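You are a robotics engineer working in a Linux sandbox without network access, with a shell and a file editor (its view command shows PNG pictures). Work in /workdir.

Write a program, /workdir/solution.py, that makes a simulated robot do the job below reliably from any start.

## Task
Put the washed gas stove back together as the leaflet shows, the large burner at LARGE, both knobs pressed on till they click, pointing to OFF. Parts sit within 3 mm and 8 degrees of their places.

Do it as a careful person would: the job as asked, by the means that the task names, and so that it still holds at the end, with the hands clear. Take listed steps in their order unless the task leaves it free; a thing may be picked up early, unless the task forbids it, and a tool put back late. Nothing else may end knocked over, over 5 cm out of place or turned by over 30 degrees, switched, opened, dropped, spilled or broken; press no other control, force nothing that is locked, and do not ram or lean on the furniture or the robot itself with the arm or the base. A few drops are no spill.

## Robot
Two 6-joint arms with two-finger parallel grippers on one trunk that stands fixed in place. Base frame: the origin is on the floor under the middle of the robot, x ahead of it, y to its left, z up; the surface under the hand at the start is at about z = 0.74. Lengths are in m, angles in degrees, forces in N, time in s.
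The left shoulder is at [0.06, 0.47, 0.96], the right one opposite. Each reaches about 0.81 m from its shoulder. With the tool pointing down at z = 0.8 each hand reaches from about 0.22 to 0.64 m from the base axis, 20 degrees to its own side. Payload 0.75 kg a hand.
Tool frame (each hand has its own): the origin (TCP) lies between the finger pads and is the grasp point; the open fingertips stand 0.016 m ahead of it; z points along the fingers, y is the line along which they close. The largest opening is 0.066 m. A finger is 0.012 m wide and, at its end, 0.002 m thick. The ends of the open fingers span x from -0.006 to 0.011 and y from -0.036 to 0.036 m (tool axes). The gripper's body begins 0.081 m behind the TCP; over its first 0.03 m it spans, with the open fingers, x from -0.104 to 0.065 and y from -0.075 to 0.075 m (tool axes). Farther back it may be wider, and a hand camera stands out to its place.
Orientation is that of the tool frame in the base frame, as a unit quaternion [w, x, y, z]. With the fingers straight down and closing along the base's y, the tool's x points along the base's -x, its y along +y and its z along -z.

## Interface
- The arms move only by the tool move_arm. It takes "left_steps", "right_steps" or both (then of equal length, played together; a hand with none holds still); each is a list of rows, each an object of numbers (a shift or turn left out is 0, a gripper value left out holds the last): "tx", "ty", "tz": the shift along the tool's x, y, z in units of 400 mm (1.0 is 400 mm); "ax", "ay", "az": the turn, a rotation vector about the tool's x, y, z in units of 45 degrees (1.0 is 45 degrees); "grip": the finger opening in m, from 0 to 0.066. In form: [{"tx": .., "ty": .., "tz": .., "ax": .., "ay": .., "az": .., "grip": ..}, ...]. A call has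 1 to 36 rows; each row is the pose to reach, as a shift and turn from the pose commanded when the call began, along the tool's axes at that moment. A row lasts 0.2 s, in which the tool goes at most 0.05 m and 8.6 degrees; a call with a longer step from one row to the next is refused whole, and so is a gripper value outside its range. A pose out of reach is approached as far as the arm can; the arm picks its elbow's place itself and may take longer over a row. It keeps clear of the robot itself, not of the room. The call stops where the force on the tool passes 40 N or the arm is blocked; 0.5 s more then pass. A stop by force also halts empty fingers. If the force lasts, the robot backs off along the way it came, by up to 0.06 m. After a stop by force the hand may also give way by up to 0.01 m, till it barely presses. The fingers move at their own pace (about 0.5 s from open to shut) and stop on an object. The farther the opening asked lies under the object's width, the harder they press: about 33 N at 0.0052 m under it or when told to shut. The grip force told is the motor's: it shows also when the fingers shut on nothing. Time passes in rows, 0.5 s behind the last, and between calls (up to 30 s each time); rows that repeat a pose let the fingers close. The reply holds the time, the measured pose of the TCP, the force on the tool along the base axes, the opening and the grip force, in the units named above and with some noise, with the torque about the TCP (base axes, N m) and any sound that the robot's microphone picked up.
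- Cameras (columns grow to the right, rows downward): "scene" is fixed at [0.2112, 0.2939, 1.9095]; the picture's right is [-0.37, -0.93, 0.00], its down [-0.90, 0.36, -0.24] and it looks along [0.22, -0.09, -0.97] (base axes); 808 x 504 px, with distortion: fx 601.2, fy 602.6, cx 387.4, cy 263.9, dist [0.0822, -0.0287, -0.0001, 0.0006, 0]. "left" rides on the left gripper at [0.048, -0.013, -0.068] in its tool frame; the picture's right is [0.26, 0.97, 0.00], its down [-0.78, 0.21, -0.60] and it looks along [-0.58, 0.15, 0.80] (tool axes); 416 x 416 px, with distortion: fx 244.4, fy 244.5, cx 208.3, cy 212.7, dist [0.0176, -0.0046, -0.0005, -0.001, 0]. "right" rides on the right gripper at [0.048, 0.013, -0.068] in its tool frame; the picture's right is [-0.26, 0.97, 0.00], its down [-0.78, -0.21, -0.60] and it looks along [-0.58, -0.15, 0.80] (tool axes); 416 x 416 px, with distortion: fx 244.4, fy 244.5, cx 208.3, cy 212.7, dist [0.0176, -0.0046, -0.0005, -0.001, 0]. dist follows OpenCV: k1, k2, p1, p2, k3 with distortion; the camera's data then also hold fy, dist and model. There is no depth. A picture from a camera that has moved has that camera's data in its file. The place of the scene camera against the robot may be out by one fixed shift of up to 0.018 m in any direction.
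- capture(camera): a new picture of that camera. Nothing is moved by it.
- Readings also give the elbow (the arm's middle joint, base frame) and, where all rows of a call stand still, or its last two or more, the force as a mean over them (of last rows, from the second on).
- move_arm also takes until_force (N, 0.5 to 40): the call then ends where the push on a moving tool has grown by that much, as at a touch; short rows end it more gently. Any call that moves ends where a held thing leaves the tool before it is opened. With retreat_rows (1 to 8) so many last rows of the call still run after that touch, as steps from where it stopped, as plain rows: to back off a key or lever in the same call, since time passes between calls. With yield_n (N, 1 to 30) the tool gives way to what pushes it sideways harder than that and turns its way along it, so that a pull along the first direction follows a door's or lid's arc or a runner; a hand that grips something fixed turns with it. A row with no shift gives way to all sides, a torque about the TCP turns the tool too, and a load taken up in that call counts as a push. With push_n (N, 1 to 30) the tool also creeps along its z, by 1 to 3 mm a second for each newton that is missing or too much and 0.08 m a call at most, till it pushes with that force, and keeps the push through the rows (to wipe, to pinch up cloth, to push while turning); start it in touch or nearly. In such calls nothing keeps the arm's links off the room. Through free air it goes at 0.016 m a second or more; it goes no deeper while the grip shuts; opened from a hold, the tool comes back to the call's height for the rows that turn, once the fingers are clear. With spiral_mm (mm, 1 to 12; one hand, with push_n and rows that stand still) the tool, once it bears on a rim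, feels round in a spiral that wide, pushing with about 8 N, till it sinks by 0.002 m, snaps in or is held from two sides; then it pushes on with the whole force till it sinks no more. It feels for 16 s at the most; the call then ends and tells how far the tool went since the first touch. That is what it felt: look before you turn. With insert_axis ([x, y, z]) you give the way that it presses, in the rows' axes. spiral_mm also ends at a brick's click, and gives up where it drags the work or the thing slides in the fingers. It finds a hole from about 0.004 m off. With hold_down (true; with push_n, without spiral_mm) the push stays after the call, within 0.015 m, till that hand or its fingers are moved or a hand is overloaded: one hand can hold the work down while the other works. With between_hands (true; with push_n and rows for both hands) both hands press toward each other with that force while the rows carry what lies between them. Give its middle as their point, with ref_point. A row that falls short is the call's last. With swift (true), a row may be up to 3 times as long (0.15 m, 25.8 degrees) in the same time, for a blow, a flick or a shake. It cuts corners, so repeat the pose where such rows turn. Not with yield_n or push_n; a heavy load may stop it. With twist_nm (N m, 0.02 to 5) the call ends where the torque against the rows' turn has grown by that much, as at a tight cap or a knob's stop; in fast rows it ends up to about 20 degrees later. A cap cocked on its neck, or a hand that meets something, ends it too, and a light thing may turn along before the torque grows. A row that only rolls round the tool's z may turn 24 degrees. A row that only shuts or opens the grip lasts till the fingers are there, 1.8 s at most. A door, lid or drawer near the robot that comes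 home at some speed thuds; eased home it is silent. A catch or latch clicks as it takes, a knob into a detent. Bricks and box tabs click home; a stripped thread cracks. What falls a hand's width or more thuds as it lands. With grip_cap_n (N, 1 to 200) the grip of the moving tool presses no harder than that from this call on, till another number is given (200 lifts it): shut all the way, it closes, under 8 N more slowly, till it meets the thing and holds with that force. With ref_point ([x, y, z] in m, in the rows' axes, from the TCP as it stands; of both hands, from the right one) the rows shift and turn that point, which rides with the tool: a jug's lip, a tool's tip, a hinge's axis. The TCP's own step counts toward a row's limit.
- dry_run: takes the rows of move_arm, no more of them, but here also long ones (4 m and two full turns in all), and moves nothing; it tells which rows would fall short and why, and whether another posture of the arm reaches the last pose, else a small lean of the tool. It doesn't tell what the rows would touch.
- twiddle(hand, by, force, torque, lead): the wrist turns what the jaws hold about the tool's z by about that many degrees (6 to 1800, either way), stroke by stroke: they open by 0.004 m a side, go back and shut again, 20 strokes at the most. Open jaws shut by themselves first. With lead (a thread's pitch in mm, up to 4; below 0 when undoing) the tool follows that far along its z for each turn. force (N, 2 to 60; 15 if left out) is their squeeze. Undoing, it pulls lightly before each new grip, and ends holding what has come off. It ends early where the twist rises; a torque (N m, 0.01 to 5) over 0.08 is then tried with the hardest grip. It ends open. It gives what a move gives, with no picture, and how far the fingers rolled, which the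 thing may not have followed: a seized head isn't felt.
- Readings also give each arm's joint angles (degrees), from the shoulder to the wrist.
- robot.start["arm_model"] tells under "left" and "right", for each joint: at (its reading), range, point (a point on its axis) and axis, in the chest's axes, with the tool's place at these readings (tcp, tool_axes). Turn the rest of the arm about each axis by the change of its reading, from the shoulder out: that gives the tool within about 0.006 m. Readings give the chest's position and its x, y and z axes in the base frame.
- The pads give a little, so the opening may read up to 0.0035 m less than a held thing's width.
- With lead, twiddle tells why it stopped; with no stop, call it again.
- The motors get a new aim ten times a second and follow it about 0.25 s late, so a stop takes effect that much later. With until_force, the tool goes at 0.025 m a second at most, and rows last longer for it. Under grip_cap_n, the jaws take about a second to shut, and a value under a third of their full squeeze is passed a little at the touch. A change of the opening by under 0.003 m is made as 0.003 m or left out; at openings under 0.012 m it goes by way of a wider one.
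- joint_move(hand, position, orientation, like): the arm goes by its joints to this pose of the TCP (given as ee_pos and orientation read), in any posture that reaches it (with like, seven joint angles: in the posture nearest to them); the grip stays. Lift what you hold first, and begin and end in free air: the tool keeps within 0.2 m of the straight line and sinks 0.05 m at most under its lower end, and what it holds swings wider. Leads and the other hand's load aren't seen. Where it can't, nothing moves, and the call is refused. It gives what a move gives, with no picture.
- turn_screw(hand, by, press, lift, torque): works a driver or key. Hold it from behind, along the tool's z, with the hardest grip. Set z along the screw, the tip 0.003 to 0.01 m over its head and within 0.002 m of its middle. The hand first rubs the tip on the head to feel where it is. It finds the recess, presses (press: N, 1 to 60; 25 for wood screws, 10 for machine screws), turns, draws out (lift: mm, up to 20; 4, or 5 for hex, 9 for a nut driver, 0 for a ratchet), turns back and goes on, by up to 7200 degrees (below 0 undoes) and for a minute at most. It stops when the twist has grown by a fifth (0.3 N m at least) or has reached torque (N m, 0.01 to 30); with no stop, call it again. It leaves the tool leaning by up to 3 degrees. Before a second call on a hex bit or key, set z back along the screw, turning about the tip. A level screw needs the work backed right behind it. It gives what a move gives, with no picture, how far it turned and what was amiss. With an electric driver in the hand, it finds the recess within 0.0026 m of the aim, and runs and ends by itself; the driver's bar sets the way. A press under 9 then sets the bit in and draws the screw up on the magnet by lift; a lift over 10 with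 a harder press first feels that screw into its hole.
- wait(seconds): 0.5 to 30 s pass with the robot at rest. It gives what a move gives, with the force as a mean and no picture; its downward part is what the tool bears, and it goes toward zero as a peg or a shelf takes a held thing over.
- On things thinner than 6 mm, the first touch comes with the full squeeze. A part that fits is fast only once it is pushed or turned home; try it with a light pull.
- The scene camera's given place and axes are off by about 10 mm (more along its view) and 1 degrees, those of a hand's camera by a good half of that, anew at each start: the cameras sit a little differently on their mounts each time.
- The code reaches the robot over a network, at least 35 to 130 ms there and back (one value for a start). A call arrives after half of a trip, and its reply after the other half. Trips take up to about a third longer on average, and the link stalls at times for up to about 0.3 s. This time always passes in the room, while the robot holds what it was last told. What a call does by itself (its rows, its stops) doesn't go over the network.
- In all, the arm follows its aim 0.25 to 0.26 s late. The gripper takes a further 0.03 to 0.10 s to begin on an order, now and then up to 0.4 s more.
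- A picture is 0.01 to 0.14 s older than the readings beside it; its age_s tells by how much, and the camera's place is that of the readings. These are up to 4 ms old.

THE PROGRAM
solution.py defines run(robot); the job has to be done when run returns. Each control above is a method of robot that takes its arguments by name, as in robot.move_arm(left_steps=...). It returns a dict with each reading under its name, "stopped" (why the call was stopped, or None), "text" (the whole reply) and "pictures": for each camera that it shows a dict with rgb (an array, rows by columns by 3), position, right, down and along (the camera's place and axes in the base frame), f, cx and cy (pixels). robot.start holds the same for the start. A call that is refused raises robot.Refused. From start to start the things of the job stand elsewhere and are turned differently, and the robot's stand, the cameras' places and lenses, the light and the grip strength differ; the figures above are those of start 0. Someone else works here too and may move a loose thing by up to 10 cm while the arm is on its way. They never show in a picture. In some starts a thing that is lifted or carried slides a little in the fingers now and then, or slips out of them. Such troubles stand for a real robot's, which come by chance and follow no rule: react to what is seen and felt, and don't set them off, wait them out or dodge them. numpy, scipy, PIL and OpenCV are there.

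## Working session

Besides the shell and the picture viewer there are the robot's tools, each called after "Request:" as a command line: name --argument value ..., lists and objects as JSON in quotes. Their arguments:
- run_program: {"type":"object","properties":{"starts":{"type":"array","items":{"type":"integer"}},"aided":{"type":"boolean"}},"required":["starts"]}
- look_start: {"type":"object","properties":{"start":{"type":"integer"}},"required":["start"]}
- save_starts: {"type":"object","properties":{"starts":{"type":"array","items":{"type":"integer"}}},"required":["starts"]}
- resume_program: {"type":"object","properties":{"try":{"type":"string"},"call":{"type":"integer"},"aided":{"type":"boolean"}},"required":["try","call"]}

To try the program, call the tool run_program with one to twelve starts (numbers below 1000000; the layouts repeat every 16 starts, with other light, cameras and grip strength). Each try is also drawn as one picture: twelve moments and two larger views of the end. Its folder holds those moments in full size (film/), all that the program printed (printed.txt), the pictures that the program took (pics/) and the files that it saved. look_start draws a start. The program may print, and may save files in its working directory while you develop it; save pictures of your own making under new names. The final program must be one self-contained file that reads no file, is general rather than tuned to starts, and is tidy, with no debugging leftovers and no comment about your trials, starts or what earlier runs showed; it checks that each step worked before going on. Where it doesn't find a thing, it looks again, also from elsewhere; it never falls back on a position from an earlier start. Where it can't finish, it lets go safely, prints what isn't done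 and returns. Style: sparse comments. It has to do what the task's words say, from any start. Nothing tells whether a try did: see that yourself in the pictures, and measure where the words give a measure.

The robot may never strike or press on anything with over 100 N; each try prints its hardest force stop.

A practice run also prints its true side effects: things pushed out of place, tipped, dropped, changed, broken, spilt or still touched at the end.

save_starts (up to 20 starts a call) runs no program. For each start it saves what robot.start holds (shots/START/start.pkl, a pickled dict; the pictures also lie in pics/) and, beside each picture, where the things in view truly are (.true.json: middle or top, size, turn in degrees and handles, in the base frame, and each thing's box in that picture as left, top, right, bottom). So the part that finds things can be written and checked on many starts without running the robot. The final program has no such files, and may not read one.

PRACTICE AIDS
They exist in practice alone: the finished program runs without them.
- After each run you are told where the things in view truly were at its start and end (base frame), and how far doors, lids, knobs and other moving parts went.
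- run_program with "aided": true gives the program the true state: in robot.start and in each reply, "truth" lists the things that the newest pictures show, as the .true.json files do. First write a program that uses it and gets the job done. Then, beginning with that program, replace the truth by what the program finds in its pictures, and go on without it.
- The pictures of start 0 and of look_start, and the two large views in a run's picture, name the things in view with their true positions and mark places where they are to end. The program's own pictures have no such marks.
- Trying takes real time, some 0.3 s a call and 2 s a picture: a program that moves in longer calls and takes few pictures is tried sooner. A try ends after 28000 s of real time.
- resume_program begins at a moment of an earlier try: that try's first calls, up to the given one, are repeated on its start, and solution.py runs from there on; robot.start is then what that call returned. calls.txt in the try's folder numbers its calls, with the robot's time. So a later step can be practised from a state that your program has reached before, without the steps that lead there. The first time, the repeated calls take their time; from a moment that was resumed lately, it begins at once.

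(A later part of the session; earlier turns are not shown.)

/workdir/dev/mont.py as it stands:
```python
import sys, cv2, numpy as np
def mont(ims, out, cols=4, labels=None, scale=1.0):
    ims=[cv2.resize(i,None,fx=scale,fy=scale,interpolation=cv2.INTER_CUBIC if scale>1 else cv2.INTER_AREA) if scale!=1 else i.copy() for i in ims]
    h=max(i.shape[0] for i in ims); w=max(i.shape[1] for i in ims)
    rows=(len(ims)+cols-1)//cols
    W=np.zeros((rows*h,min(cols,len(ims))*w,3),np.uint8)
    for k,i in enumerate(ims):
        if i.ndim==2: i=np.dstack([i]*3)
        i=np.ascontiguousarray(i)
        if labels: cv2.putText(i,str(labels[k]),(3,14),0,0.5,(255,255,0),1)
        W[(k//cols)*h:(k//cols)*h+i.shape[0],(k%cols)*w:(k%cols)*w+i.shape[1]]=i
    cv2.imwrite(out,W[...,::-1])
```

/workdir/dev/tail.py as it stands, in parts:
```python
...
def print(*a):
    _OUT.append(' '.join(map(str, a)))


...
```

Request:
run_program --starts '[6400,6401,6402,6403,6404,6405]'

```text
start 6400: the program ran to its end; ended at 960 s after 387 calls; force stops 0; side effects: none; picture: runs/038_start6400/film.png
truly, at the start (base frame, m): table-top gas stove middle [0.597, 0.169, 0.782], turned -91.0 degrees; drip pan middle [0.454, 0.502, 0.752], turned -171.0 degrees; large burner base middle [0.338, -0.151, 0.761], turned 139.0 degrees; large flame ring middle [0.418, 0.113, 0.752], turned -135.0 degrees; large burner cap middle [0.361, 0.377, 0.754], turned -91.0 degrees; pan support middle [0.678, 0.507, 0.776], turned 49.0 degrees; drip pan middle [0.452, -0.129, 0.752], turned -91.0 degrees; small burner base middle [0.387, 0.282, 0.761], turned -146.0 degrees; small flame ring middle [0.305, 0.069, 0.752], turned -24.0 degrees; small burner cap middle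 [0.32, 0.169, 0.754], turned -177.0 degrees; pan support middle [0.646, -0.194, 0.776], turned -59.0 degrees; stove knob middle [0.315, 0.313, 0.758], turned -15.0 degrees; stove knob middle [0.372, -0.004, 0.758], turned -165.0 degrees; blue work board middle [0.622, 0.168, 0.743], turned -91.0 degrees
truly, at the end (base frame, m): table-top gas stove middle [0.597, 0.169, 0.782], turned -91.0 degrees; drip pan middle [0.62, 0.269, 0.807], turned -112.0 degrees; large burner base middle [0.621, 0.268, 0.819], turned -142.0 degrees; large flame ring middle [0.621, 0.268, 0.834], turned -157.0 degrees; large burner cap middle [0.621, 0.268, 0.842], turned 18.0 degrees; pan support middle [0.621, 0.269, 0.831], turned -1.0 degrees; drip pan middle [0.617, 0.069, 0.807], turned -51.0 degrees; small burner base middle [0.617, 0.069, 0.819], turned 121.0 degrees; small flame ring middle [0.617, 0.069, 0.834], turned 75.0 degrees; small burner cap middle [0.616, 0.07, 0.842], turned -66.0 degrees; pan support middle [0.616, 0.068, 0.831], turned -1.0 degrees; stove knob middle [0.505, 0.27, 0.817], turned -92.0 degrees; stove knob middle [0.502, 0.07, 0.817], turned -91.0 degrees; tomato carton middle [0.39, 0.711, 0.759], turned -4.0 degrees

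start 6401: the program ran to its end; ended at 1145 s after 445 calls; force stops 0; side effects: none; picture: runs/038_start6401/film.png
truly, at the start (base frame, m): table-top gas stove middle [0.582, 0.193, 0.782], turned -90.0 degrees; drip pan middle [0.451, 0.52, 0.752], turned -7.0 degrees; large burner base middle [0.404, 0.028, 0.761], turned -90.0 degrees; large flame ring middle [0.304, 0.239, 0.752], turned -59.0 degrees; large burner cap middle [0.343, 0.398, 0.754], turned -90.0 degrees; pan support middle [0.66, 0.535, 0.776], turned 113.0 degrees; drip pan middle [0.384, -0.136, 0.752], turned 31.0 degrees; small burner base middle [0.408, 0.151, 0.761], turned 48.0 degrees; small flame ring middle [0.395, 0.289, 0.752], turned 154.0 degrees; small burner cap middle [0.302, 0.085, 0.754], turned -179.0 degrees; pan support middle [0.649, -0.14, 0.776], turned -19.0 degrees; stove knob middle [0.309, 0.325, 0.758], turned 164.0 degrees; stove knob middle [0.311, 0.156, 0.758], turned 42.0 degrees; blue work board middle [0.607, 0.193, 0.743], turned -90.0 degrees
truly, at the end (base frame, m): table-top gas stove middle [0.582, 0.193, 0.782], turned -90.0 degrees; drip pan middle [0.605, 0.294, 0.807], turned 32.0 degrees; large burner base middle [0.604, 0.293, 0.819], turned -100.0 degrees; large flame ring middle [0.604, 0.293, 0.834], turned 51.0 degrees; large burner cap middle [0.603, 0.292, 0.842], turned 20.0 degrees; pan support middle [0.604, 0.294, 0.831], turned 90.0 degrees; drip pan middle [0.603, 0.093, 0.807], turned 63.0 degrees; small burner base middle [0.604, 0.093, 0.819], turned 7.0 degrees; small flame ring middle [0.603, 0.093, 0.834], turned 84.0 degrees; small burner cap middle [0.604, 0.093, 0.842], turned -89.0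 degrees; pan support middle [0.603, 0.093, 0.831], turned 91.0 degrees; stove knob middle [0.489, 0.293, 0.817], turned -91.0 degrees; stove knob middle [0.488, 0.093, 0.817], turned -90.0 degrees; tomato carton middle [0.34, 0.761, 0.759], turned -4.0 degrees

start 6402: the program ran to its end; ended at 1058 s after 392 calls; force stops 0; side effects: none; picture: runs/038_start6402/film.png
truly, at the start (base frame, m): table-top gas stove middle [0.59, 0.153, 0.782], turned -90.0 degrees; drip pan middle [0.45, 0.453, 0.752], turned -90.0 degrees; large burner base middle [0.413, -0.012, 0.761], turned -90.0 degrees; large flame ring middle [0.386, 0.226, 0.752], turned -136.0 degrees; large burner cap middle [0.316, 0.456, 0.754], turned 81.0 degrees; pan support middle [0.665, 0.536, 0.776], turned -174.0 degrees; drip pan middle [0.407, -0.217, 0.752], turned -136.0 degrees; small burner base middle [0.487, 0.554, 0.761], turned -1.0 degrees; small flame ring middle [0.408, 0.133, 0.752], turned 122.0 degrees; small burner cap middle [0.335, -0.087, 0.754], turned -95.0 degrees; pan support middle [0.644, -0.246, 0.776], turned -105.0 degrees; stove knob middle [0.302, 0.191, 0.758], turned 104.0 degrees; stove knob middle [0.315, 0.051, 0.758], turned -4.0 degrees; blue work board middle [0.615, 0.153, 0.743], turned -90.0 degrees
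truly, at the end (base frame, m): table-top gas stove middle [0.591, 0.153, 0.782], turned -90.0 degrees; drip pan middle [0.614, 0.253, 0.807], turned -19.0 degrees; large burner base middle [0.612, 0.253, 0.819], turned -89.0 degrees; large flame ring middle [0.613, 0.253, 0.834], turned 154.0 degrees; large burner cap middle [0.613, 0.253, 0.842], turned -59.0 degrees; pan support middle [0.612, 0.253, 0.831], turned 90.0 degrees; drip pan middle [0.612, 0.053, 0.807], turned -155.0 degrees; small burner base middle [0.613, 0.053, 0.819], turned 29.0 degrees; small flame ring middle [0.612, 0.053, 0.834], turned 73.0 degrees; small burner cap middle [0.612, 0.053, 0.842], turned -95.0 degrees; pan support middle [0.613, 0.053, 0.831], turned -90.0 degrees; stove knob middle [0.497, 0.253, 0.817], turned -90.0 degrees; stove knob middle [0.497, 0.053, 0.817], turned -90.0 degrees; tomato carton middle [0.39, 0.711, 0.759], turned -4.0 degrees

start 6403: the program ran to its end; ended at 1610 s after 564 calls; force stops 0; side effects: none; picture: runs/038_start6403/film.png
truly, at the start (base frame, m): table-top gas stove middle [0.668, 0.147, 0.782], turned -89.0 degrees; drip pan middle [0.524, 0.445, 0.752], turned -89.0 degrees; large burner base middle [0.409, -0.158, 0.761], turned 97.0 degrees; large flame ring middle [0.396, 0.22, 0.752], turned -166.0 degrees; large burner cap middle [0.409, 0.387, 0.754], turned -134.0 degrees; pan support middle [0.697, 0.535, 0.776], turned -105.0 degrees; drip pan middle [0.53, -0.243, 0.752], turned -173.0 degrees; small burner base middle [0.388, 0.047, 0.761], turned -149.0 degrees; small flame ring middle [0.4, 0.134, 0.752], turned 18.0 degrees; small burner cap middle [0.462, -0.048, 0.754], turned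 -99.0 degrees; pan support middle [0.734, -0.224, 0.776], turned -39.0 degrees; stove knob middle [0.389, 0.301, 0.758], turned -96.0 degrees; stove knob middle [0.478, 0.082, 0.758], turned -102.0 degrees
truly, at the end (base frame, m): table-top gas stove middle [0.668, 0.147, 0.782], turned -89.0 degrees; drip pan middle [0.689, 0.248, 0.807], turned 156.0 degrees; large burner base middle [0.689, 0.247, 0.819], turned 103.0 degrees; large flame ring middle [0.689, 0.247, 0.834], turned 116.0 degrees; large burner cap middle [0.69, 0.247, 0.842], turned -43.0 degrees; pan support middle [0.689, 0.248, 0.831], turned -179.0 degrees; drip pan middle [0.692, 0.048, 0.807], turned 157.0 degrees; small burner base middle [0.692, 0.048, 0.819], turned 173.0 degrees; small flame ring middle [0.691, 0.049, 0.834], turned 97.0 degrees; small burner cap middle [0.691, 0.049, 0.842], turned 124.0 degrees; pan support middle [0.692, 0.049, 0.831], turned 1.0 degrees; stove knob middle [0.573, 0.246, 0.817], turned -90.0 degrees; stove knob middle [0.576, 0.046, 0.817], turned -90.0 degrees; tomato carton middle [0.44, 0.711, 0.759], turned -4.0 degrees
Trying again: the drip pan is not where it was
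Trying again: the left arm was stopped: stopped in row 6 (left hand): the held thing left the tool; the commanded pose is now the measured one
Trying again: the left arm was stopped: stopped in row 7 (left hand): the held thing left the tool; the commanded pose is now the measured one

start 6404: the program ran to its end; ended at 1042 s after 389 calls; force stops 0; side effects: none; picture: runs/038_start6404/film.png
truly, at the start (base frame, m): table-top gas stove middle [0.601, 0.018, 0.782], turned -89.0 degrees; drip pan middle [0.395, 0.371, 0.752], turned 29.0 degrees; large burner base middle [0.322, -0.026, 0.761], turned 112.0 degrees; large flame ring middle [0.327, 0.06, 0.752], turned -16.0 degrees; large burner cap middle [0.32, 0.212, 0.754], turned 12.0 degrees; pan support middle [0.655, 0.371, 0.776], turned 48.0 degrees; drip pan middle [0.382, -0.321, 0.752], turned -114.0 degrees; small burner base middle [0.425, 0.017, 0.761], turned -89.0 degrees; small flame ring middle [0.436, -0.084, 0.752], turned -59.0 degrees; small burner cap middle [0.621, -0.25, 0.754], turned 95.0 degrees; pan support middle [0.687, -0.371, 0.776], turned -98.0 degrees; stove knob middle [0.421, 0.154, 0.758], turned 32.0 degrees; stove knob middle [0.357, -0.1, 0.758], turned -69.0 degrees; blue work board middle [0.626, 0.018, 0.743], turned -89.0 degrees
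truly, at the end (base frame, m): table-top gas stove middle [0.601, 0.018, 0.782], turned -89.0 degrees; drip pan middle [0.622, 0.118, 0.807], turned -101.0 degrees; large burner base middle [0.622, 0.117, 0.819], turned -177.0 degrees; large flame ring middle [0.622, 0.117, 0.834], turned 75.0 degrees; large burner cap middle [0.623, 0.117, 0.842], turned 122.0 degrees; pan support middle [0.623, 0.117, 0.831], turned 1.0 degrees; drip pan middle [0.624, -0.083, 0.807], turned -5.0 degrees; small burner base middle [0.624, -0.083, 0.819], turned -88.0 degrees; small flame ring middle [0.623, -0.084, 0.834], turned -28.0 degrees; small burner cap middle [0.624, -0.083, 0.842], turned 106.0 degrees; pan support middle [0.624, -0.083, 0.831], turned -90.0 degrees; stove knob middle [0.507, 0.117, 0.817], turned -90.0 degrees; stove knob middle [0.509, -0.083, 0.817], turned -89.0 degrees; brown carton right bottom flap middle [0.375, 0.852, 0.745], turned to -0.0 degrees (shut 90.0, open 0.0); brown carton back bottom flap middle [0.371, 0.888, 0.752], turned to 0.0 degrees (shut 90.0, open 0.0); tomato carton middle [0.39, 0.561, 0.759], turned -4.0 degrees
truly, parts that move: brown carton right bottom flap turns from 90 (shut) to 0 (open) degrees: -0 at the start, -0 to -0 on the way, -0 at the end; brown carton back bottom flap turns from 90 (shut) to 0 (open) degrees: 0 at the start, 0 to 0 on the way, 0 at the end

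start 6405: the program ran to its end; ended at 1016 s after 406 calls; force stops 0; side effects: none; picture: runs/038_start6405/film.png
truly, at the start (base frame, m): table-top gas stove middle [0.559, 0.126, 0.782], turned -91.0 degrees; drip pan middle [0.424, 0.429, 0.752], turned -91.0 degrees; large burner base middle [0.503, -0.185, 0.761], turned -119.0 degrees; large flame ring middle [0.388, 0.225, 0.752], turned -110.0 degrees; large burner cap middle [0.323, 0.336, 0.754], turned -91.0 degrees; pan support middle [0.618, 0.517, 0.776], turned -34.0 degrees; drip pan middle [0.336, -0.223, 0.752], turned 161.0 degrees; small burner base middle [0.304, 0.415, 0.761], turned 8.0 degrees; small flame ring middle [0.306, 0.111, 0.752], turned 115.0 degrees; small burner cap middle [0.379, 0.07, 0.754], turned -160.0 degrees; pan support middle [0.646, -0.235, 0.776], turned 59.0 degrees; stove knob middle [0.298, 0.224, 0.758], turned -5.0 degrees; stove knob middle [0.308, -0.013, 0.758], turned 63.0 degrees; blue work board middle [0.583, 0.126, 0.743], turned -91.0 degrees
truly, at the end (base frame, m): table-top gas stove middle [0.559, 0.126, 0.782], turned -91.0 degrees; drip pan middle [0.583, 0.226, 0.807], turned -42.0 degrees; large burner base middle [0.582, 0.226, 0.819], turned -20.0 degrees; large flame ring middle [0.583, 0.226, 0.834], turned -140.0 degrees; large burner cap middle [0.583, 0.226, 0.842], turned 29.0 degrees; pan support middle [0.583, 0.226, 0.831], turned -91.0 degrees; drip pan middle [0.579, 0.025, 0.807], turned -89.0 degrees; small burner base middle [0.579, 0.026, 0.819], turned 87.0 degrees; small flame ring middle [0.578, 0.027, 0.834], turned -167.0 degrees; small burner cap middle [0.578, 0.027, 0.842],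 turned 149.0 degrees; pan support middle [0.578, 0.026, 0.831], turned 89.0 degrees; stove knob middle [0.467, 0.228, 0.817], turned -91.0 degrees; stove knob middle [0.464, 0.028, 0.817], turned -89.0 degrees; tomato carton middle [0.34, 0.661, 0.759], turned -4.0 degrees
truly, parts that move: brown carton back bottom flap turns from 90 (shut) to 0 (open) degrees: 0 at the start, 0 to 0 on the way, 0 at the end
```

```bash
cd /workdir; ls runs/038_start6403 runs/038_start6403/film; ls runs/038_start6403/pics | wc -l; grep -n -i "left the tool" runs/038_start6403/calls.txt | cut -c1-200; head -5 runs/038_start6403/calls.txt | cut -c1-200; cat tmp/m.py
```

```text
runs/038_start6403:
calls.txt
film
film.png
pics
printed.txt
solution.py

runs/038_start6403/film:
00_0s.png
01_49s.png
02_89s.png
03_145s.png
04_260s.png
05_367s.png
06_603s.png
07_787s.png
08_942s.png
09_1170s.png
10_1375s.png
11_1610s.png
378
1 0.9 s joint_move
2 8.2 s move_arm
3 9.1 s joint_move
4 17.0 s move_arm
5 17.8 s move_arm
import sys,cv2; sys.path.insert(0,'/workdir/dev')
from mont import mont
run=sys.argv[1]; ns=sys.argv[2].split(',')
import glob
ims=[cv2.imread(glob.glob(f'{run}/pics/{int(n):03d}_*.png')[0])[...,::-1] for n in ns]
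import numpy as np
ims=[np.clip(255*(i/255.)**0.6,0,255).astype(np.uint8) for i in ims]
mont(ims,'/workdir/tmp/a.png',int(sys.argv[3]),ns,float(sys.argv[4]))
```

View /workdir/runs/038_start6403/film.png

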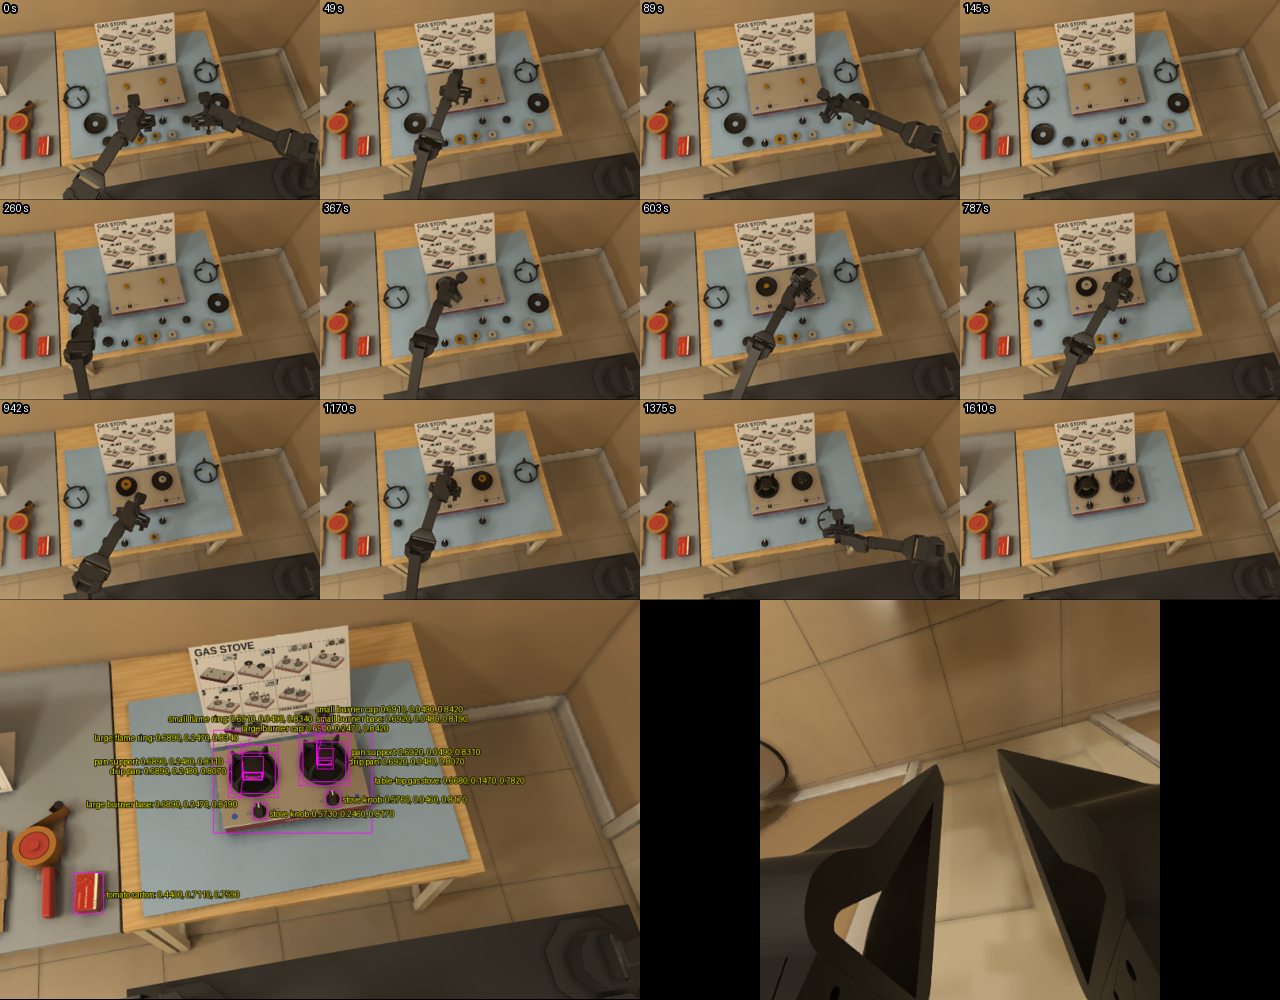

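```bash
cd /workdir; ls runs/038_start6403/pics | grep scene.png; grep -n -v -E "move_arm$|capture$|joint_move$" runs/038_start6403/calls.txt | head; cat > tmp/chk.py <<'EOF'
"""chk.py: paste 'start N' + 'truly, at the end' lines on stdin; prints the errors"""
import sys,re,numpy as np
Z={'drip pan':.807,'burner base':.819,'flame ring':.834,'burner cap':.842,'pan support':.831,'knob':.817}
for l in sys.stdin:
    v=l.split()
    if not v: continue
    n,sx,sy,yaw=v[0],*map(float,v[1:4]); a=np.radians(yaw+90); R=np.array([[np.cos(a),-np.sin(a)],[np.sin(a),np.cos(a)]])
    print(n,[(np.array([sx,sy])+R@p).round(4).tolist() for p in ((.022,.1),(.022,-.1),(-.0933,.1),(-.0933,-.1))])
EOF
python3 tmp/chk.py <<'EOF'
6400 .597 .169 -91
6401 .582 .193 -90
6402 .591 .153 -90
6403 .668 .147 -89
6404 .601 .018 -89
6405 .559 .126 -91
EOF
```

```text
000_scene.png
008_scene.png
052_scene.png
053_scene.png
065_scene.png
105_scene.png
359_scene.png
6400 [[0.6207, 0.2686], [0.6173, 0.0686], [0.5055, 0.2706], [0.502, 0.0706]]
6401 [[0.604, 0.293], [0.604, 0.093], [0.4887, 0.293], [0.4887, 0.093]]
6402 [[0.613, 0.253], [0.613, 0.053], [0.4977, 0.253], [0.4977, 0.053]]
6403 [[0.6883, 0.2474], [0.6917, 0.0474], [0.573, 0.2454], [0.5765, 0.0454]]
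6404 [[0.6213, 0.1184], [0.6247, -0.0816], [0.506, 0.1164], [0.5095, -0.0836]]
6405 [[0.5827, 0.2256], [0.5793, 0.0256], [0.4675, 0.2276], [0.464, 0.0276]]
```

Request:
run_program --starts '[6406,6407,6408,6409,6410,6411]'

```text
start 6406: the program ran to its end; ended at 1152 s after 466 calls; force stops 0; side effects: none; picture: runs/039_start6406/film.png
truly, at the start (base frame, m): table-top gas stove middle [0.595, 0.147, 0.782], turned -91.0 degrees; drip pan middle [0.439, 0.536, 0.752], turned 129.0 degrees; large burner base middle [0.358, -0.055, 0.761], turned 177.0 degrees; large flame ring middle [0.418, 0.206, 0.752], turned -91.0 degrees; large burner cap middle [0.344, 0.344, 0.754], turned 76.0 degrees; pan support middle [0.683, 0.512, 0.776], turned 38.0 degrees; drip pan middle [0.379, -0.217, 0.752], turned 43.0 degrees; small burner base middle [0.421, 0.316, 0.761], turned -91.0 degrees; small flame ring middle [0.323, 0.018, 0.752], turned -105.0 degrees; small burner cap middle [0.348, 0.12, 0.754], turned 179.0 degrees; pan support middle [0.647, -0.156, 0.776], turned 169.0 degrees; stove knob middle [0.341, 0.242, 0.758], turned 130.0 degrees; stove knob middle [0.426, 0.023, 0.758], turned 88.0 degrees; blue work board middle [0.619, 0.147, 0.743], turned -91.0 degrees
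truly, at the end (base frame, m): table-top gas stove middle [0.595, 0.147, 0.782], turned -91.0 degrees; drip pan middle [0.619, 0.247, 0.807], turned -173.0 degrees; large burner base middle [0.619, 0.248, 0.819], turned -145.0 degrees; large flame ring middle [0.619, 0.248, 0.834], turned -124.0 degrees; large burner cap middle [0.619, 0.248, 0.842], turned -36.0 degrees; pan support middle [0.619, 0.248, 0.831], turned -1.0 degrees; drip pan middle [0.615, 0.047, 0.807], turned -47.0 degrees; small burner base middle [0.614, 0.047, 0.819], turned 179.0 degrees; small flame ring middle [0.613, 0.047, 0.834], turned -134.0 degrees; small burner cap middle [0.613, 0.048, 0.842], turned 108.0 degrees; pan support middle [0.614, 0.048, 0.831], turned 179.0 degrees; stove knob middle [0.503, 0.249, 0.817], turned -92.0 degrees; stove knob middle [0.499, 0.049, 0.817], turned -92.0 degrees; tomato carton middle [0.39, 0.711, 0.759], turned -4.0 degrees
truly, parts that move: brown carton right wall turns from 90 (shut) to 0 (open) degrees: 2 at the start, 2 to 2 on the way, 2 at the end

start 6407: the program ran to its end; ended at 932 s after 394 calls; force stops 0; side effects: none; picture: runs/039_start6407/film.png
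truly, at the start (base frame, m): table-top gas stove middle [0.56, 0.158, 0.782], turned -91.0 degrees; drip pan middle [0.417, 0.522, 0.752], turned 179.0 degrees; large burner base middle [0.284, 0.003, 0.761], turned -4.0 degrees; large flame ring middle [0.32, 0.29, 0.752], turned -96.0 degrees; large burner cap middle [0.296, 0.404, 0.754], turned -124.0 degrees; pan support middle [0.668, 0.503, 0.776], turned 122.0 degrees; drip pan middle [0.343, -0.192, 0.752], turned 79.0 degrees; small burner base middle [0.38, 0.391, 0.761], turned 178.0 degrees; small flame ring middle [0.368, 0.111, 0.752], turned 28.0 degrees; small burner cap middle [0.27, -0.064, 0.754], turned -96.0 degrees; pan support middle [0.557, -0.211, 0.776], turned -41.0 degrees; stove knob middle [0.3, 0.211, 0.758], turned 132.0 degrees; stove knob middle [0.271, 0.116, 0.758], turned -153.0 degrees; blue work board middle [0.585, 0.158, 0.743], turned -91.0 degrees
truly, at the end (base frame, m): table-top gas stove middle [0.56, 0.158, 0.782], turned -91.0 degrees; drip pan middle [0.584, 0.259, 0.807], turned -131.0 degrees; large burner base middle [0.584, 0.258, 0.819], turned 85.0 degrees; large flame ring middle [0.584, 0.258, 0.834], turned 34.0 degrees; large burner cap middle [0.584, 0.258, 0.842], turned -5.0 degrees; pan support middle [0.584, 0.258, 0.831], turned 89.0 degrees; drip pan middle [0.58, 0.058, 0.807], turned 81.0 degrees; small burner base middle [0.581, 0.058, 0.819], turned -122.0 degrees; small flame ring middle [0.581, 0.058, 0.834], turned -32.0 degrees; small burner cap middle [0.58, 0.058, 0.842], turned -17.0 degrees; pan support middle [0.58, 0.057, 0.831], turned -91.0 degrees; stove knob middle [0.468, 0.26, 0.817], turned -91.0 degrees; stove knob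 middle [0.465, 0.06, 0.817], turned -91.0 degrees; tomato carton middle [0.34, 0.711, 0.759], turned -4.0 degrees; brown carton right bottom flap middle [0.325, 1.002, 0.745], turned to -0.0 degrees (shut 90.0, open 0.0)
truly, parts that move: brown carton right bottom flap turns from 90 (shut) to 0 (open) degrees: -0 at the start, -0 to -0 on the way, -0 at the end

start 6408: the program ran to its end; ended at 1084 s after 438 calls; force stops 0; side effects: none; picture: runs/039_start6408/film.png
truly, at the start (base frame, m): table-top gas stove middle [0.565, 0.134, 0.782], turned -90.0 degrees; drip pan middle [0.389, 0.474, 0.752], turned -126.0 degrees; large burner base middle [0.39, 0.227, 0.761], turned 99.0 degrees; large flame ring middle [0.309, 0.211, 0.752], turned -91.0 degrees; large burner cap middle [0.326, 0.339, 0.754], turned -90.0 degrees; pan support middle [0.597, 0.493, 0.776], turned 139.0 degrees; drip pan middle [0.388, -0.213, 0.752], turned 126.0 degrees; small burner base middle [0.394, -0.001, 0.761], turned -30.0 degrees; small flame ring middle [0.386, 0.1, 0.752], turned 93.0 degrees; small burner cap middle [0.287, 0.118, 0.754], turned 134.0 degrees; pan support middle [0.619, -0.233, 0.776], turned 117.0 degrees; stove knob middle [0.297, 0.272, 0.758], turned -88.0 degrees; stove knob middle [0.312, -0.027, 0.758], turned -126.0 degrees; blue work board middle [0.59, 0.134, 0.743], turned -90.0 degrees
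truly, at the end (base frame, m): table-top gas stove middle [0.565, 0.134, 0.782], turned -90.0 degrees; drip pan middle [0.588, 0.234, 0.807], turned -99.0 degrees; large burner base middle [0.588, 0.233, 0.819], turned 68.0 degrees; large flame ring middle [0.588, 0.233, 0.834], turned -175.0 degrees; large burner cap middle [0.589, 0.233, 0.842], turned 30.0 degrees; pan support middle [0.589, 0.235, 0.831], turned 90.0 degrees; drip pan middle [0.588, 0.034, 0.807], turned 48.0 degrees; small burner base middle [0.587, 0.035, 0.819], turned -61.0 degrees; small flame ring middle [0.587, 0.035, 0.834], turned 42.0 degrees; small burner cap middle [0.588, 0.034, 0.842], turned -126.0 degrees; pan support middle [0.587, 0.035, 0.831], turned -180.0 degrees; stove knob middle [0.472, 0.234, 0.817], turned -91.0 degrees; stove knob middle [0.472, 0.034, 0.817], turned -90.0 degrees; tomato carton middle [0.34, 0.711, 0.759], turned -4.0 degrees; brown carton right bottom flap middle [0.325, 1.002, 0.745], turned to -0.0 degrees (shut 90.0, open 0.0)
truly, parts that move: brown carton right bottom flap turns from 90 (shut) to 0 (open) degrees: -0 at the start, -0 to -0 on the way, -0 at the end; brown carton back bottom flap turns from 90 (shut) to 0 (open) degrees: 0 at the start, 0 to 0 on the way, 0 at the end
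Trying again: the left arm was stopped: stopped in row 5 (left hand): the held thing left the tool; the commanded pose is now the measured one
Trying again: the drip pan is not where it was

start 6409: the program ran to its end; ended at 1097 s after 436 calls; force stops 0; side effects: none; picture: runs/039_start6409/film.png
truly, at the start (base frame, m): table-top gas stove middle [0.567, 0.026, 0.782], turned -90.0 degrees; drip pan middle [0.365, 0.372, 0.752], turned -86.0 degrees; large burner base middle [0.394, -0.048, 0.761], turned -37.0 degrees; large flame ring middle [0.298, -0.012, 0.752], turned 1.0 degrees; large burner cap middle [0.289, 0.251, 0.754], turned 69.0 degrees; pan support middle [0.62, 0.394, 0.776], turned -81.0 degrees; drip pan middle [0.409, -0.3, 0.752], turned -13.0 degrees; small burner base middle [0.389, 0.19, 0.761], turned -90.0 degrees; small flame ring middle [0.284, 0.061, 0.752], turned -7.0 degrees; small burner cap middle [0.289, -0.257, 0.754], turned -24.0 degrees; pan support middle [0.647, -0.3, 0.776], turned 119.0 degrees; stove knob middle [0.345, 0.052, 0.758], turned 11.0 degrees; stove knob middle [0.322, -0.123, 0.758], turned 170.0 degrees; blue work board middle [0.592, 0.026, 0.743], turned -90.0 degrees
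truly, at the end (base frame, m): table-top gas stove middle [0.567, 0.026, 0.782], turned -90.0 degrees; drip pan middle [0.589, 0.126, 0.807], turned 26.0 degrees; large burner base middle [0.589, 0.126, 0.819], turned -48.0 degrees; large flame ring middle [0.59, 0.125, 0.834], turned 70.0 degrees; large burner cap middle [0.59, 0.125, 0.842], turned -171.0 degrees; pan support middle [0.589, 0.127, 0.831], turned -89.0 degrees; drip pan middle [0.589, -0.074, 0.807], turned -102.0 degrees; small burner base middle [0.59, -0.074, 0.819], turned 140.0 degrees; small flame ring middle [0.59, -0.075, 0.834], turned -117.0 degrees; small burner cap middle [0.59, -0.076, 0.842], turned -133.0 degrees; pan support middle [0.588, -0.075, 0.831], turned 180.0 degrees; stove knob middle [0.473, 0.126, 0.817], turned -89.0 degrees; stove knob middle [0.474, -0.074, 0.817], turned -90.0 degrees; tomato carton middle [0.34, 0.611, 0.759], turned -4.0 degrees; brown carton right bottom flap middle [0.325, 0.902, 0.745], turned to -0.0 degrees (shut 90.0, open 0.0); brown carton back bottom flap middle [0.321, 0.938, 0.752], turned to 0.0 degrees (shut 90.0, open 0.0)
truly, parts that move: brown carton right bottom flap turns from 90 (shut) to 0 (open) degrees: -0 at the start, -0 to -0 on the way, -0 at the end; brown carton back bottom flap turns from 90 (shut) to 0 (open) degrees: 0 at the start, 0 to 0 on the way, 0 at the end

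start 6410: the program ran to its end; ended at 1062 s after 441 calls; force stops 0; side effects: none; picture: runs/039_start6410/film.png
truly, at the start (base frame, m): table-top gas stove middle [0.653, 0.177, 0.782], turned -90.0 degrees; drip pan middle [0.437, 0.514, 0.752], turned 99.0 degrees; large burner base middle [0.476, 0.012, 0.761], turned -90.0 degrees; large flame ring middle [0.476, 0.232, 0.752], turned -90.0 degrees; large burner cap middle [0.379, 0.37, 0.754], turned -162.0 degrees; pan support middle [0.736, 0.557, 0.776], turned 136.0 degrees; drip pan middle [0.483, -0.141, 0.752], turned -76.0 degrees; small burner base middle [0.577, 0.5, 0.761], turned -12.0 degrees; small flame ring middle [0.394, 0.136, 0.752], turned 106.0 degrees; small burner cap middle [0.383, -0.014, 0.754], turned -122.0 degrees; pan support middle [0.72, -0.162, 0.776], turned 34.0 degrees; stove knob middle [0.375, 0.297, 0.758], turned 93.0 degrees; stove knob middle [0.376, 0.073, 0.758], turned 149.0 degrees; blue work board middle [0.678, 0.177, 0.743], turned -90.0 degrees
truly, at the end (base frame, m): table-top gas stove middle [0.653, 0.177, 0.782], turned -90.0 degrees; drip pan middle [0.676, 0.277, 0.807], turned 167.0 degrees; large burner base middle [0.675, 0.277, 0.819], turned -90.0 degrees; large flame ring middle [0.676, 0.277, 0.834], turned -129.0 degrees; large burner cap middle [0.676, 0.277, 0.842], turned -62.0 degrees; pan support middle [0.675, 0.277, 0.831], turned 90.0 degrees; drip pan middle [0.676, 0.077, 0.807], turned -25.0 degrees; small burner base middle [0.675, 0.077, 0.819], turned 28.0 degrees; small flame ring middle [0.675, 0.078, 0.834], turned -164.0 degrees; small burner cap middle [0.674, 0.078, 0.842], turned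 -152.0 degrees; pan support middle [0.675, 0.077, 0.831], turned 180.0 degrees; stove knob middle [0.56, 0.277, 0.817], turned -90.0 degrees; stove knob middle [0.56, 0.077, 0.817], turned -91.0 degrees; tomato carton middle [0.44, 0.761, 0.759], turned -4.0 degrees

start 6411: the program ran to its end; ended at 918 s after 384 calls; force stops 0; side effects: none; picture: runs/039_start6411/film.png
truly, at the start (base frame, m): table-top gas stove middle [0.547, 0.205, 0.782], turned -90.0 degrees; drip pan middle [0.405, 0.505, 0.752], turned -90.0 degrees; large burner base middle [0.37, 0.039, 0.761], turned -90.0 degrees; large flame ring middle [0.375, 0.222, 0.752], turned -86.0 degrees; large burner cap middle [0.377, 0.339, 0.754], turned -94.0 degrees; pan support middle [0.608, 0.599, 0.776], turned 89.0 degrees; drip pan middle [0.375, -0.149, 0.752], turned -100.0 degrees; small burner base middle [0.292, 0.492, 0.761], turned 4.0 degrees; small flame ring middle [0.284, 0.218, 0.752], turned -108.0 degrees; small burner cap middle [0.38, -0.035, 0.754], turned 116.0 degrees; pan support middle [0.656, -0.157, 0.776], turned -55.0 degrees; stove knob middle [0.277, 0.409, 0.758], turned -85.0 degrees; stove knob middle [0.304, 0.125, 0.758], turned -147.0 degrees; blue work board middle [0.572, 0.206, 0.743], turned -90.0 degrees
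truly, at the end (base frame, m): table-top gas stove middle [0.547, 0.205, 0.782], turned -90.0 degrees; drip pan middle [0.569, 0.306, 0.807], turned -59.0 degrees; large burner base middle [0.569, 0.306, 0.819], turned -122.0 degrees; large flame ring middle [0.569, 0.306, 0.834], turned -125.0 degrees; large burner cap middle [0.569, 0.306, 0.842], turned -144.0 degrees; pan support middle [0.57, 0.306, 0.831], turned 1.0 degrees; drip pan middle [0.57, 0.105, 0.807], turned -50.0 degrees; small burner base middle [0.57, 0.106, 0.819], turned 83.0 degrees; small flame ring middle [0.57, 0.105, 0.834], turned 3.0 degrees; small burner cap middle [0.571, 0.106, 0.842], turned 85.0 degrees; pan support middle [0.57, 0.105, 0.831], turned 0.0 degrees; stove knob middle [0.453, 0.305, 0.817], turned -90.0 degrees; stove knob middle [0.454, 0.105, 0.817], turned -90.0 degrees; tomato carton middle [0.34, 0.761, 0.759], turned -4.0 degrees
```

Request:
run_program --starts '[6412,6413,6414,6415,6419,6426]'

```text
start 6412: the program ran to its end; ended at 970 s after 390 calls; force stops 0; side effects: none; picture: runs/040_start6412/film.png
truly, at the start (base frame, m): table-top gas stove middle [0.595, 0.23, 0.782], turned -90.0 degrees; drip pan middle [0.41, 0.611, 0.752], turned 35.0 degrees; large burner base middle [0.417, 0.066, 0.761], turned -90.0 degrees; large flame ring middle [0.354, 0.238, 0.752], turned 90.0 degrees; large burner cap middle [0.341, 0.464, 0.754], turned -68.0 degrees; pan support middle [0.683, 0.559, 0.776], turned 86.0 degrees; drip pan middle [0.419, -0.147, 0.752], turned 115.0 degrees; small burner base middle [0.419, 0.396, 0.761], turned -90.0 degrees; small flame ring middle [0.386, 0.306, 0.752], turned 49.0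 degrees; small burner cap middle [0.363, -0.022, 0.754], turned 37.0 degrees; pan support middle [0.629, -0.144, 0.776], turned -21.0 degrees; stove knob middle [0.324, 0.347, 0.758], turned 1.0 degrees; stove knob middle [0.327, 0.144, 0.758], turned 77.0 degrees; blue work board middle [0.62, 0.23, 0.743], turned -90.0 degrees
truly, at the end (base frame, m): table-top gas stove middle [0.595, 0.23, 0.782], turned -90.0 degrees; drip pan middle [0.619, 0.33, 0.807], turned -77.0 degrees; large burner base middle [0.618, 0.33, 0.819], turned -91.0 degrees; large flame ring middle [0.619, 0.33, 0.834], turned 19.0 degrees; large burner cap middle [0.619, 0.329, 0.842], turned 161.0 degrees; pan support middle [0.618, 0.33, 0.831], turned 0.0 degrees; drip pan middle [0.617, 0.131, 0.807], turned 116.0 degrees; small burner base middle [0.617, 0.13, 0.819], turned -161.0 degrees; small flame ring middle [0.616, 0.13, 0.834], turned -62.0 degrees; small burner cap middle [0.616, 0.13, 0.842], turned 47.0 degrees; pan support middle [0.615, 0.132, 0.831], turned -1.0 degrees; stove knob middle [0.503, 0.331, 0.817], turned -91.0 degrees; stove knob middle [0.501, 0.131, 0.817], turned -91.0 degrees; tomato carton middle [0.39, 0.811, 0.759], turned -4.0 degrees

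start 6413: the program ran to its end; ended at 1179 s after 496 calls; force stops 0; side effects: none; picture: runs/040_start6413/film.png
truly, at the start (base frame, m): table-top gas stove middle [0.62, 0.19, 0.782], turned -88.0 degrees; drip pan middle [0.46, 0.508, 0.752], turned 66.0 degrees; large burner base middle [0.417, 0.004, 0.761], turned -89.0 degrees; large flame ring middle [0.401, 0.201, 0.752], turned 34.0 degrees; large burner cap middle [0.331, 0.393, 0.754], turned 93.0 degrees; pan support middle [0.68, 0.562, 0.776], turned -105.0 degrees; drip pan middle [0.499, -0.195, 0.752], turned 1.0 degrees; small burner base middle [0.434, 0.331, 0.761], turned -108.0 degrees; small flame ring middle [0.504, -0.087, 0.752], turned -8.0 degrees; small burner cap middle [0.377, -0.129, 0.754], turned 26.0 degrees; pan support middle [0.706, -0.12, 0.776], turned 108.0 degrees; stove knob middle [0.374, 0.331, 0.758], turned -80.0 degrees; stove knob middle [0.353, 0.091, 0.758], turned 80.0 degrees; blue work board middle [0.644, 0.191, 0.743], turned -88.0 degrees
truly, at the end (base frame, m): table-top gas stove middle [0.62, 0.19, 0.782], turned -88.0 degrees; drip pan middle [0.639, 0.29, 0.807], turned 116.0 degrees; large burner base middle [0.638, 0.291, 0.819], turned -66.0 degrees; large flame ring middle [0.638, 0.29, 0.834], turned -25.0 degrees; large burner cap middle [0.638, 0.291, 0.842], turned -35.0 degrees; pan support middle [0.639, 0.291, 0.831], turned -178.0 degrees; drip pan middle [0.644, 0.09, 0.807], turned 29.0 degrees; small burner base middle [0.645, 0.091, 0.819], turned -166.0 degrees; small flame ring middle [0.644, 0.091, 0.834], turned -6.0 degrees; small burner cap middle [0.643, 0.091, 0.842], turned 58.0 degrees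; pan support middle [0.644, 0.09, 0.831], turned 92.0 degrees; stove knob middle [0.523, 0.286, 0.817], turned -89.0 degrees; stove knob middle [0.53, 0.087, 0.817], turned -89.0 degrees; tomato carton middle [0.39, 0.761, 0.759], turned -4.0 degrees
Trying again: the drip pan is not in the fingers

start 6414: the program ran to its end; ended at 974 s after 393 calls; force stops 0; side effects: none; picture: runs/040_start6414/film.png
truly, at the start (base frame, m): table-top gas stove middle [0.599, 0.092, 0.782], turned -90.0 degrees; drip pan middle [0.442, 0.427, 0.752], turned 20.0 degrees; large burner base middle [0.422, -0.073, 0.761], turned -90.0 degrees; large flame ring middle [0.421, 0.147, 0.752], turned -90.0 degrees; large burner cap middle [0.346, 0.285, 0.754], turned 26.0 degrees; pan support middle [0.639, 0.433, 0.776], turned 42.0 degrees; drip pan middle [0.382, -0.247, 0.752], turned -171.0 degrees; small burner base middle [0.352, 0.102, 0.761], turned 116.0 degrees; small flame ring middle [0.311, -0.02, 0.752], turned -75.0 degrees; small burner cap middle [0.51, -0.199, 0.754], turned 121.0 degrees; pan support middle [0.677, -0.254, 0.776], turned 128.0 degrees; stove knob middle [0.374, 0.21, 0.758], turned 173.0 degrees; stove knob middle [0.349, 0.04, 0.758], turned 7.0 degrees; blue work board middle [0.623, 0.092, 0.743], turned -90.0 degrees
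truly, at the end (base frame, m): table-top gas stove middle [0.599, 0.092, 0.782], turned -90.0 degrees; drip pan middle [0.62, 0.193, 0.807], turned 90.0 degrees; large burner base middle [0.62, 0.192, 0.819], turned -79.0 degrees; large flame ring middle [0.62, 0.192, 0.834], turned -100.0 degrees; large burner cap middle [0.621, 0.192, 0.842], turned -84.0 degrees; pan support middle [0.62, 0.193, 0.831], turned 0.0 degrees; drip pan middle [0.621, -0.008, 0.807], turned -73.0 degrees; small burner base middle [0.621, -0.008, 0.819], turned 66.0 degrees; small flame ring middle [0.62, -0.009, 0.834], turned -155.0 degrees; small burner cap middle [0.62, -0.009, 0.842], turned 71.0 degrees; pan support middle [0.621, -0.008, 0.831], turned 180.0 degrees; stove knob middle [0.505, 0.192, 0.817], turned -90.0 degrees; stove knob middle [0.505, -0.008, 0.817], turned -89.0 degrees; tomato carton middle [0.39, 0.661, 0.759], turned -4.0 degrees; brown carton right bottom flap middle [0.375, 0.952, 0.745], turned to -0.0 degrees (shut 90.0, open 0.0)
truly, parts that move: brown carton right bottom flap turns from 90 (shut) to 0 (open) degrees: -0 at the start, -0 to -0 on the way, -0 at the end

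start 6415: the program ran to its end; ended at 915 s after 404 calls; force stops 0; side effects: none; picture: runs/040_start6415/film.png
truly, at the start (base frame, m): table-top gas stove middle [0.588, 0.23, 0.782], turned -91.0 degrees; drip pan middle [0.457, 0.614, 0.752], turned -177.0 degrees; large burner base middle [0.395, 0.031, 0.761], turned -108.0 degrees; large flame ring middle [0.411, 0.287, 0.752], turned -91.0 degrees; large burner cap middle [0.42, 0.469, 0.754], turned -166.0 degrees; pan support middle [0.66, 0.608, 0.776], turned -104.0 degrees; drip pan middle [0.401, -0.122, 0.752], turned 133.0 degrees; small burner base middle [0.425, 0.222, 0.761], turned -104.0 degrees; small flame ring middle [0.31, 0.088, 0.752], turned -44.0 degrees; small burner cap middle [0.306, 0.01, 0.754], turned 126.0 degrees; pan support middle [0.698, -0.102, 0.776], turned 138.0 degrees; stove knob middle [0.342, 0.318, 0.758], turned 146.0 degrees; stove knob middle [0.354, 0.213, 0.758], turned -89.0 degrees; blue work board middle [0.612, 0.23, 0.743], turned -91.0 degrees
truly, at the end (base frame, m): table-top gas stove middle [0.588, 0.23, 0.782], turned -91.0 degrees; drip pan middle [0.611, 0.33, 0.807], turned 93.0 degrees; large burner base middle [0.611, 0.329, 0.819], turned -99.0 degrees; large flame ring middle [0.61, 0.33, 0.834], turned -113.0 degrees; large burner cap middle [0.611, 0.33, 0.842], turned -96.0 degrees; pan support middle [0.612, 0.33, 0.831], turned 179.0 degrees; drip pan middle [0.61, 0.129, 0.807], turned 172.0 degrees; small burner base middle [0.609, 0.13, 0.819], turned -146.0 degrees; small flame ring middle [0.609, 0.13, 0.834], turned 44.0 degrees; small burner cap middle [0.608, 0.131, 0.842], turned -154.0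 degrees; pan support middle [0.609, 0.131, 0.831], turned -91.0 degrees; stove knob middle [0.495, 0.331, 0.817], turned -90.0 degrees; stove knob middle [0.494, 0.131, 0.817], turned -90.0 degrees

start 6419: the program ran to its end; ended at 1075 s after 454 calls; force stops 0; side effects: none; picture: runs/040_start6419/film.png
truly, at the start (base frame, m): table-top gas stove middle [0.668, 0.147, 0.782], turned -89.0 degrees; drip pan middle [0.524, 0.445, 0.752], turned -89.0 degrees; large burner base middle [0.409, -0.158, 0.761], turned 97.0 degrees; large flame ring middle [0.396, 0.22, 0.752], turned -166.0 degrees; large burner cap middle [0.409, 0.387, 0.754], turned -134.0 degrees; pan support middle [0.697, 0.535, 0.776], turned -105.0 degrees; drip pan middle [0.53, -0.243, 0.752], turned -173.0 degrees; small burner base middle [0.388, 0.047, 0.761], turned -149.0 degrees; small flame ring middle [0.4, 0.134, 0.752], turned 18.0 degrees; small burner cap middle [0.462, -0.048, 0.754], turned -99.0 degrees; pan support middle [0.734, -0.224, 0.776], turned -39.0 degrees; stove knob middle [0.389, 0.301, 0.758], turned -96.0 degrees; stove knob middle [0.478, 0.082, 0.758], turned -102.0 degrees
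truly, at the end (base frame, m): table-top gas stove middle [0.668, 0.147, 0.782], turned -89.0 degrees; drip pan middle [0.689, 0.248, 0.807], turned -38.0 degrees; large burner base middle [0.689, 0.247, 0.819], turned 110.0 degrees; large flame ring middle [0.689, 0.247, 0.834], turned 116.0 degrees; large burner cap middle [0.689, 0.247, 0.842], turned -42.0 degrees; pan support middle [0.689, 0.247, 0.831], turned -179.0 degrees; drip pan middle [0.692, 0.048, 0.807], turned 170.0 degrees; small burner base middle [0.692, 0.048, 0.819], turned 162.0 degrees; small flame ring middle [0.691, 0.048, 0.834], turned 101.0 degrees; small burner cap middle [0.69, 0.049, 0.842], turned -78.0 degrees; pan support middle [0.692, 0.048, 0.831], turned 1.0 degrees; stove knob middle [0.573, 0.246, 0.817], turned -90.0 degrees; stove knob middle [0.576, 0.046, 0.817], turned -90.0 degrees

start 6426: the program ran to its end; ended at 988 s after 416 calls; force stops 0; side effects: none; picture: runs/040_start6426/film.png
truly, at the start (base frame, m): table-top gas stove middle [0.653, 0.177, 0.782], turned -90.0 degrees; drip pan middle [0.437, 0.514, 0.752], turned 99.0 degrees; large burner base middle [0.476, 0.012, 0.761], turned -90.0 degrees; large flame ring middle [0.476, 0.232, 0.752], turned -90.0 degrees; large burner cap middle [0.379, 0.37, 0.754], turned -162.0 degrees; pan support middle [0.736, 0.557, 0.776], turned 136.0 degrees; drip pan middle [0.483, -0.141, 0.752], turned -76.0 degrees; small burner base middle [0.577, 0.5, 0.761], turned -12.0 degrees; small flame ring middle [0.394, 0.136, 0.752], turned 106.0 degrees; small burner cap middle [0.383, -0.014, 0.754], turned -122.0 degrees; pan support middle [0.72, -0.162, 0.776], turned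 34.0 degrees; stove knob middle [0.375, 0.297, 0.758], turned 93.0 degrees; stove knob middle [0.376, 0.073, 0.758], turned 149.0 degrees; blue work board middle [0.678, 0.177, 0.743], turned -90.0 degrees
truly, at the end (base frame, m): table-top gas stove middle [0.653, 0.177, 0.782], turned -90.0 degrees; drip pan middle [0.675, 0.277, 0.807], turned 169.0 degrees; large burner base middle [0.675, 0.277, 0.819], turned -80.0 degrees; large flame ring middle [0.675, 0.276, 0.834], turned -130.0 degrees; large burner cap middle [0.675, 0.276, 0.842], turned -61.0 degrees; pan support middle [0.676, 0.278, 0.831], turned 90.0 degrees; drip pan middle [0.675, 0.077, 0.807], turned -58.0 degrees; small burner base middle [0.675, 0.077, 0.819], turned 27.0 degrees; small flame ring middle [0.675, 0.077, 0.834], turned -163.0 degrees; small burner cap middle [0.674, 0.077, 0.842], turned -152.0 degrees; pan support middle [0.676, 0.077, 0.831], turned -180.0 degrees; stove knob middle [0.56, 0.277, 0.817], turned -90.0 degrees; stove knob middle [0.56, 0.077, 0.817], turned -90.0 degrees; tomato carton middle [0.44, 0.761, 0.759], turned -4.0 degrees
```

```bash
ls /workdir/runs/039_start6408/pics | grep scene.png
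```

```text
000_scene.png
007_scene.png
050_scene.png
051_scene.png
071_scene.png
088_scene.png
```

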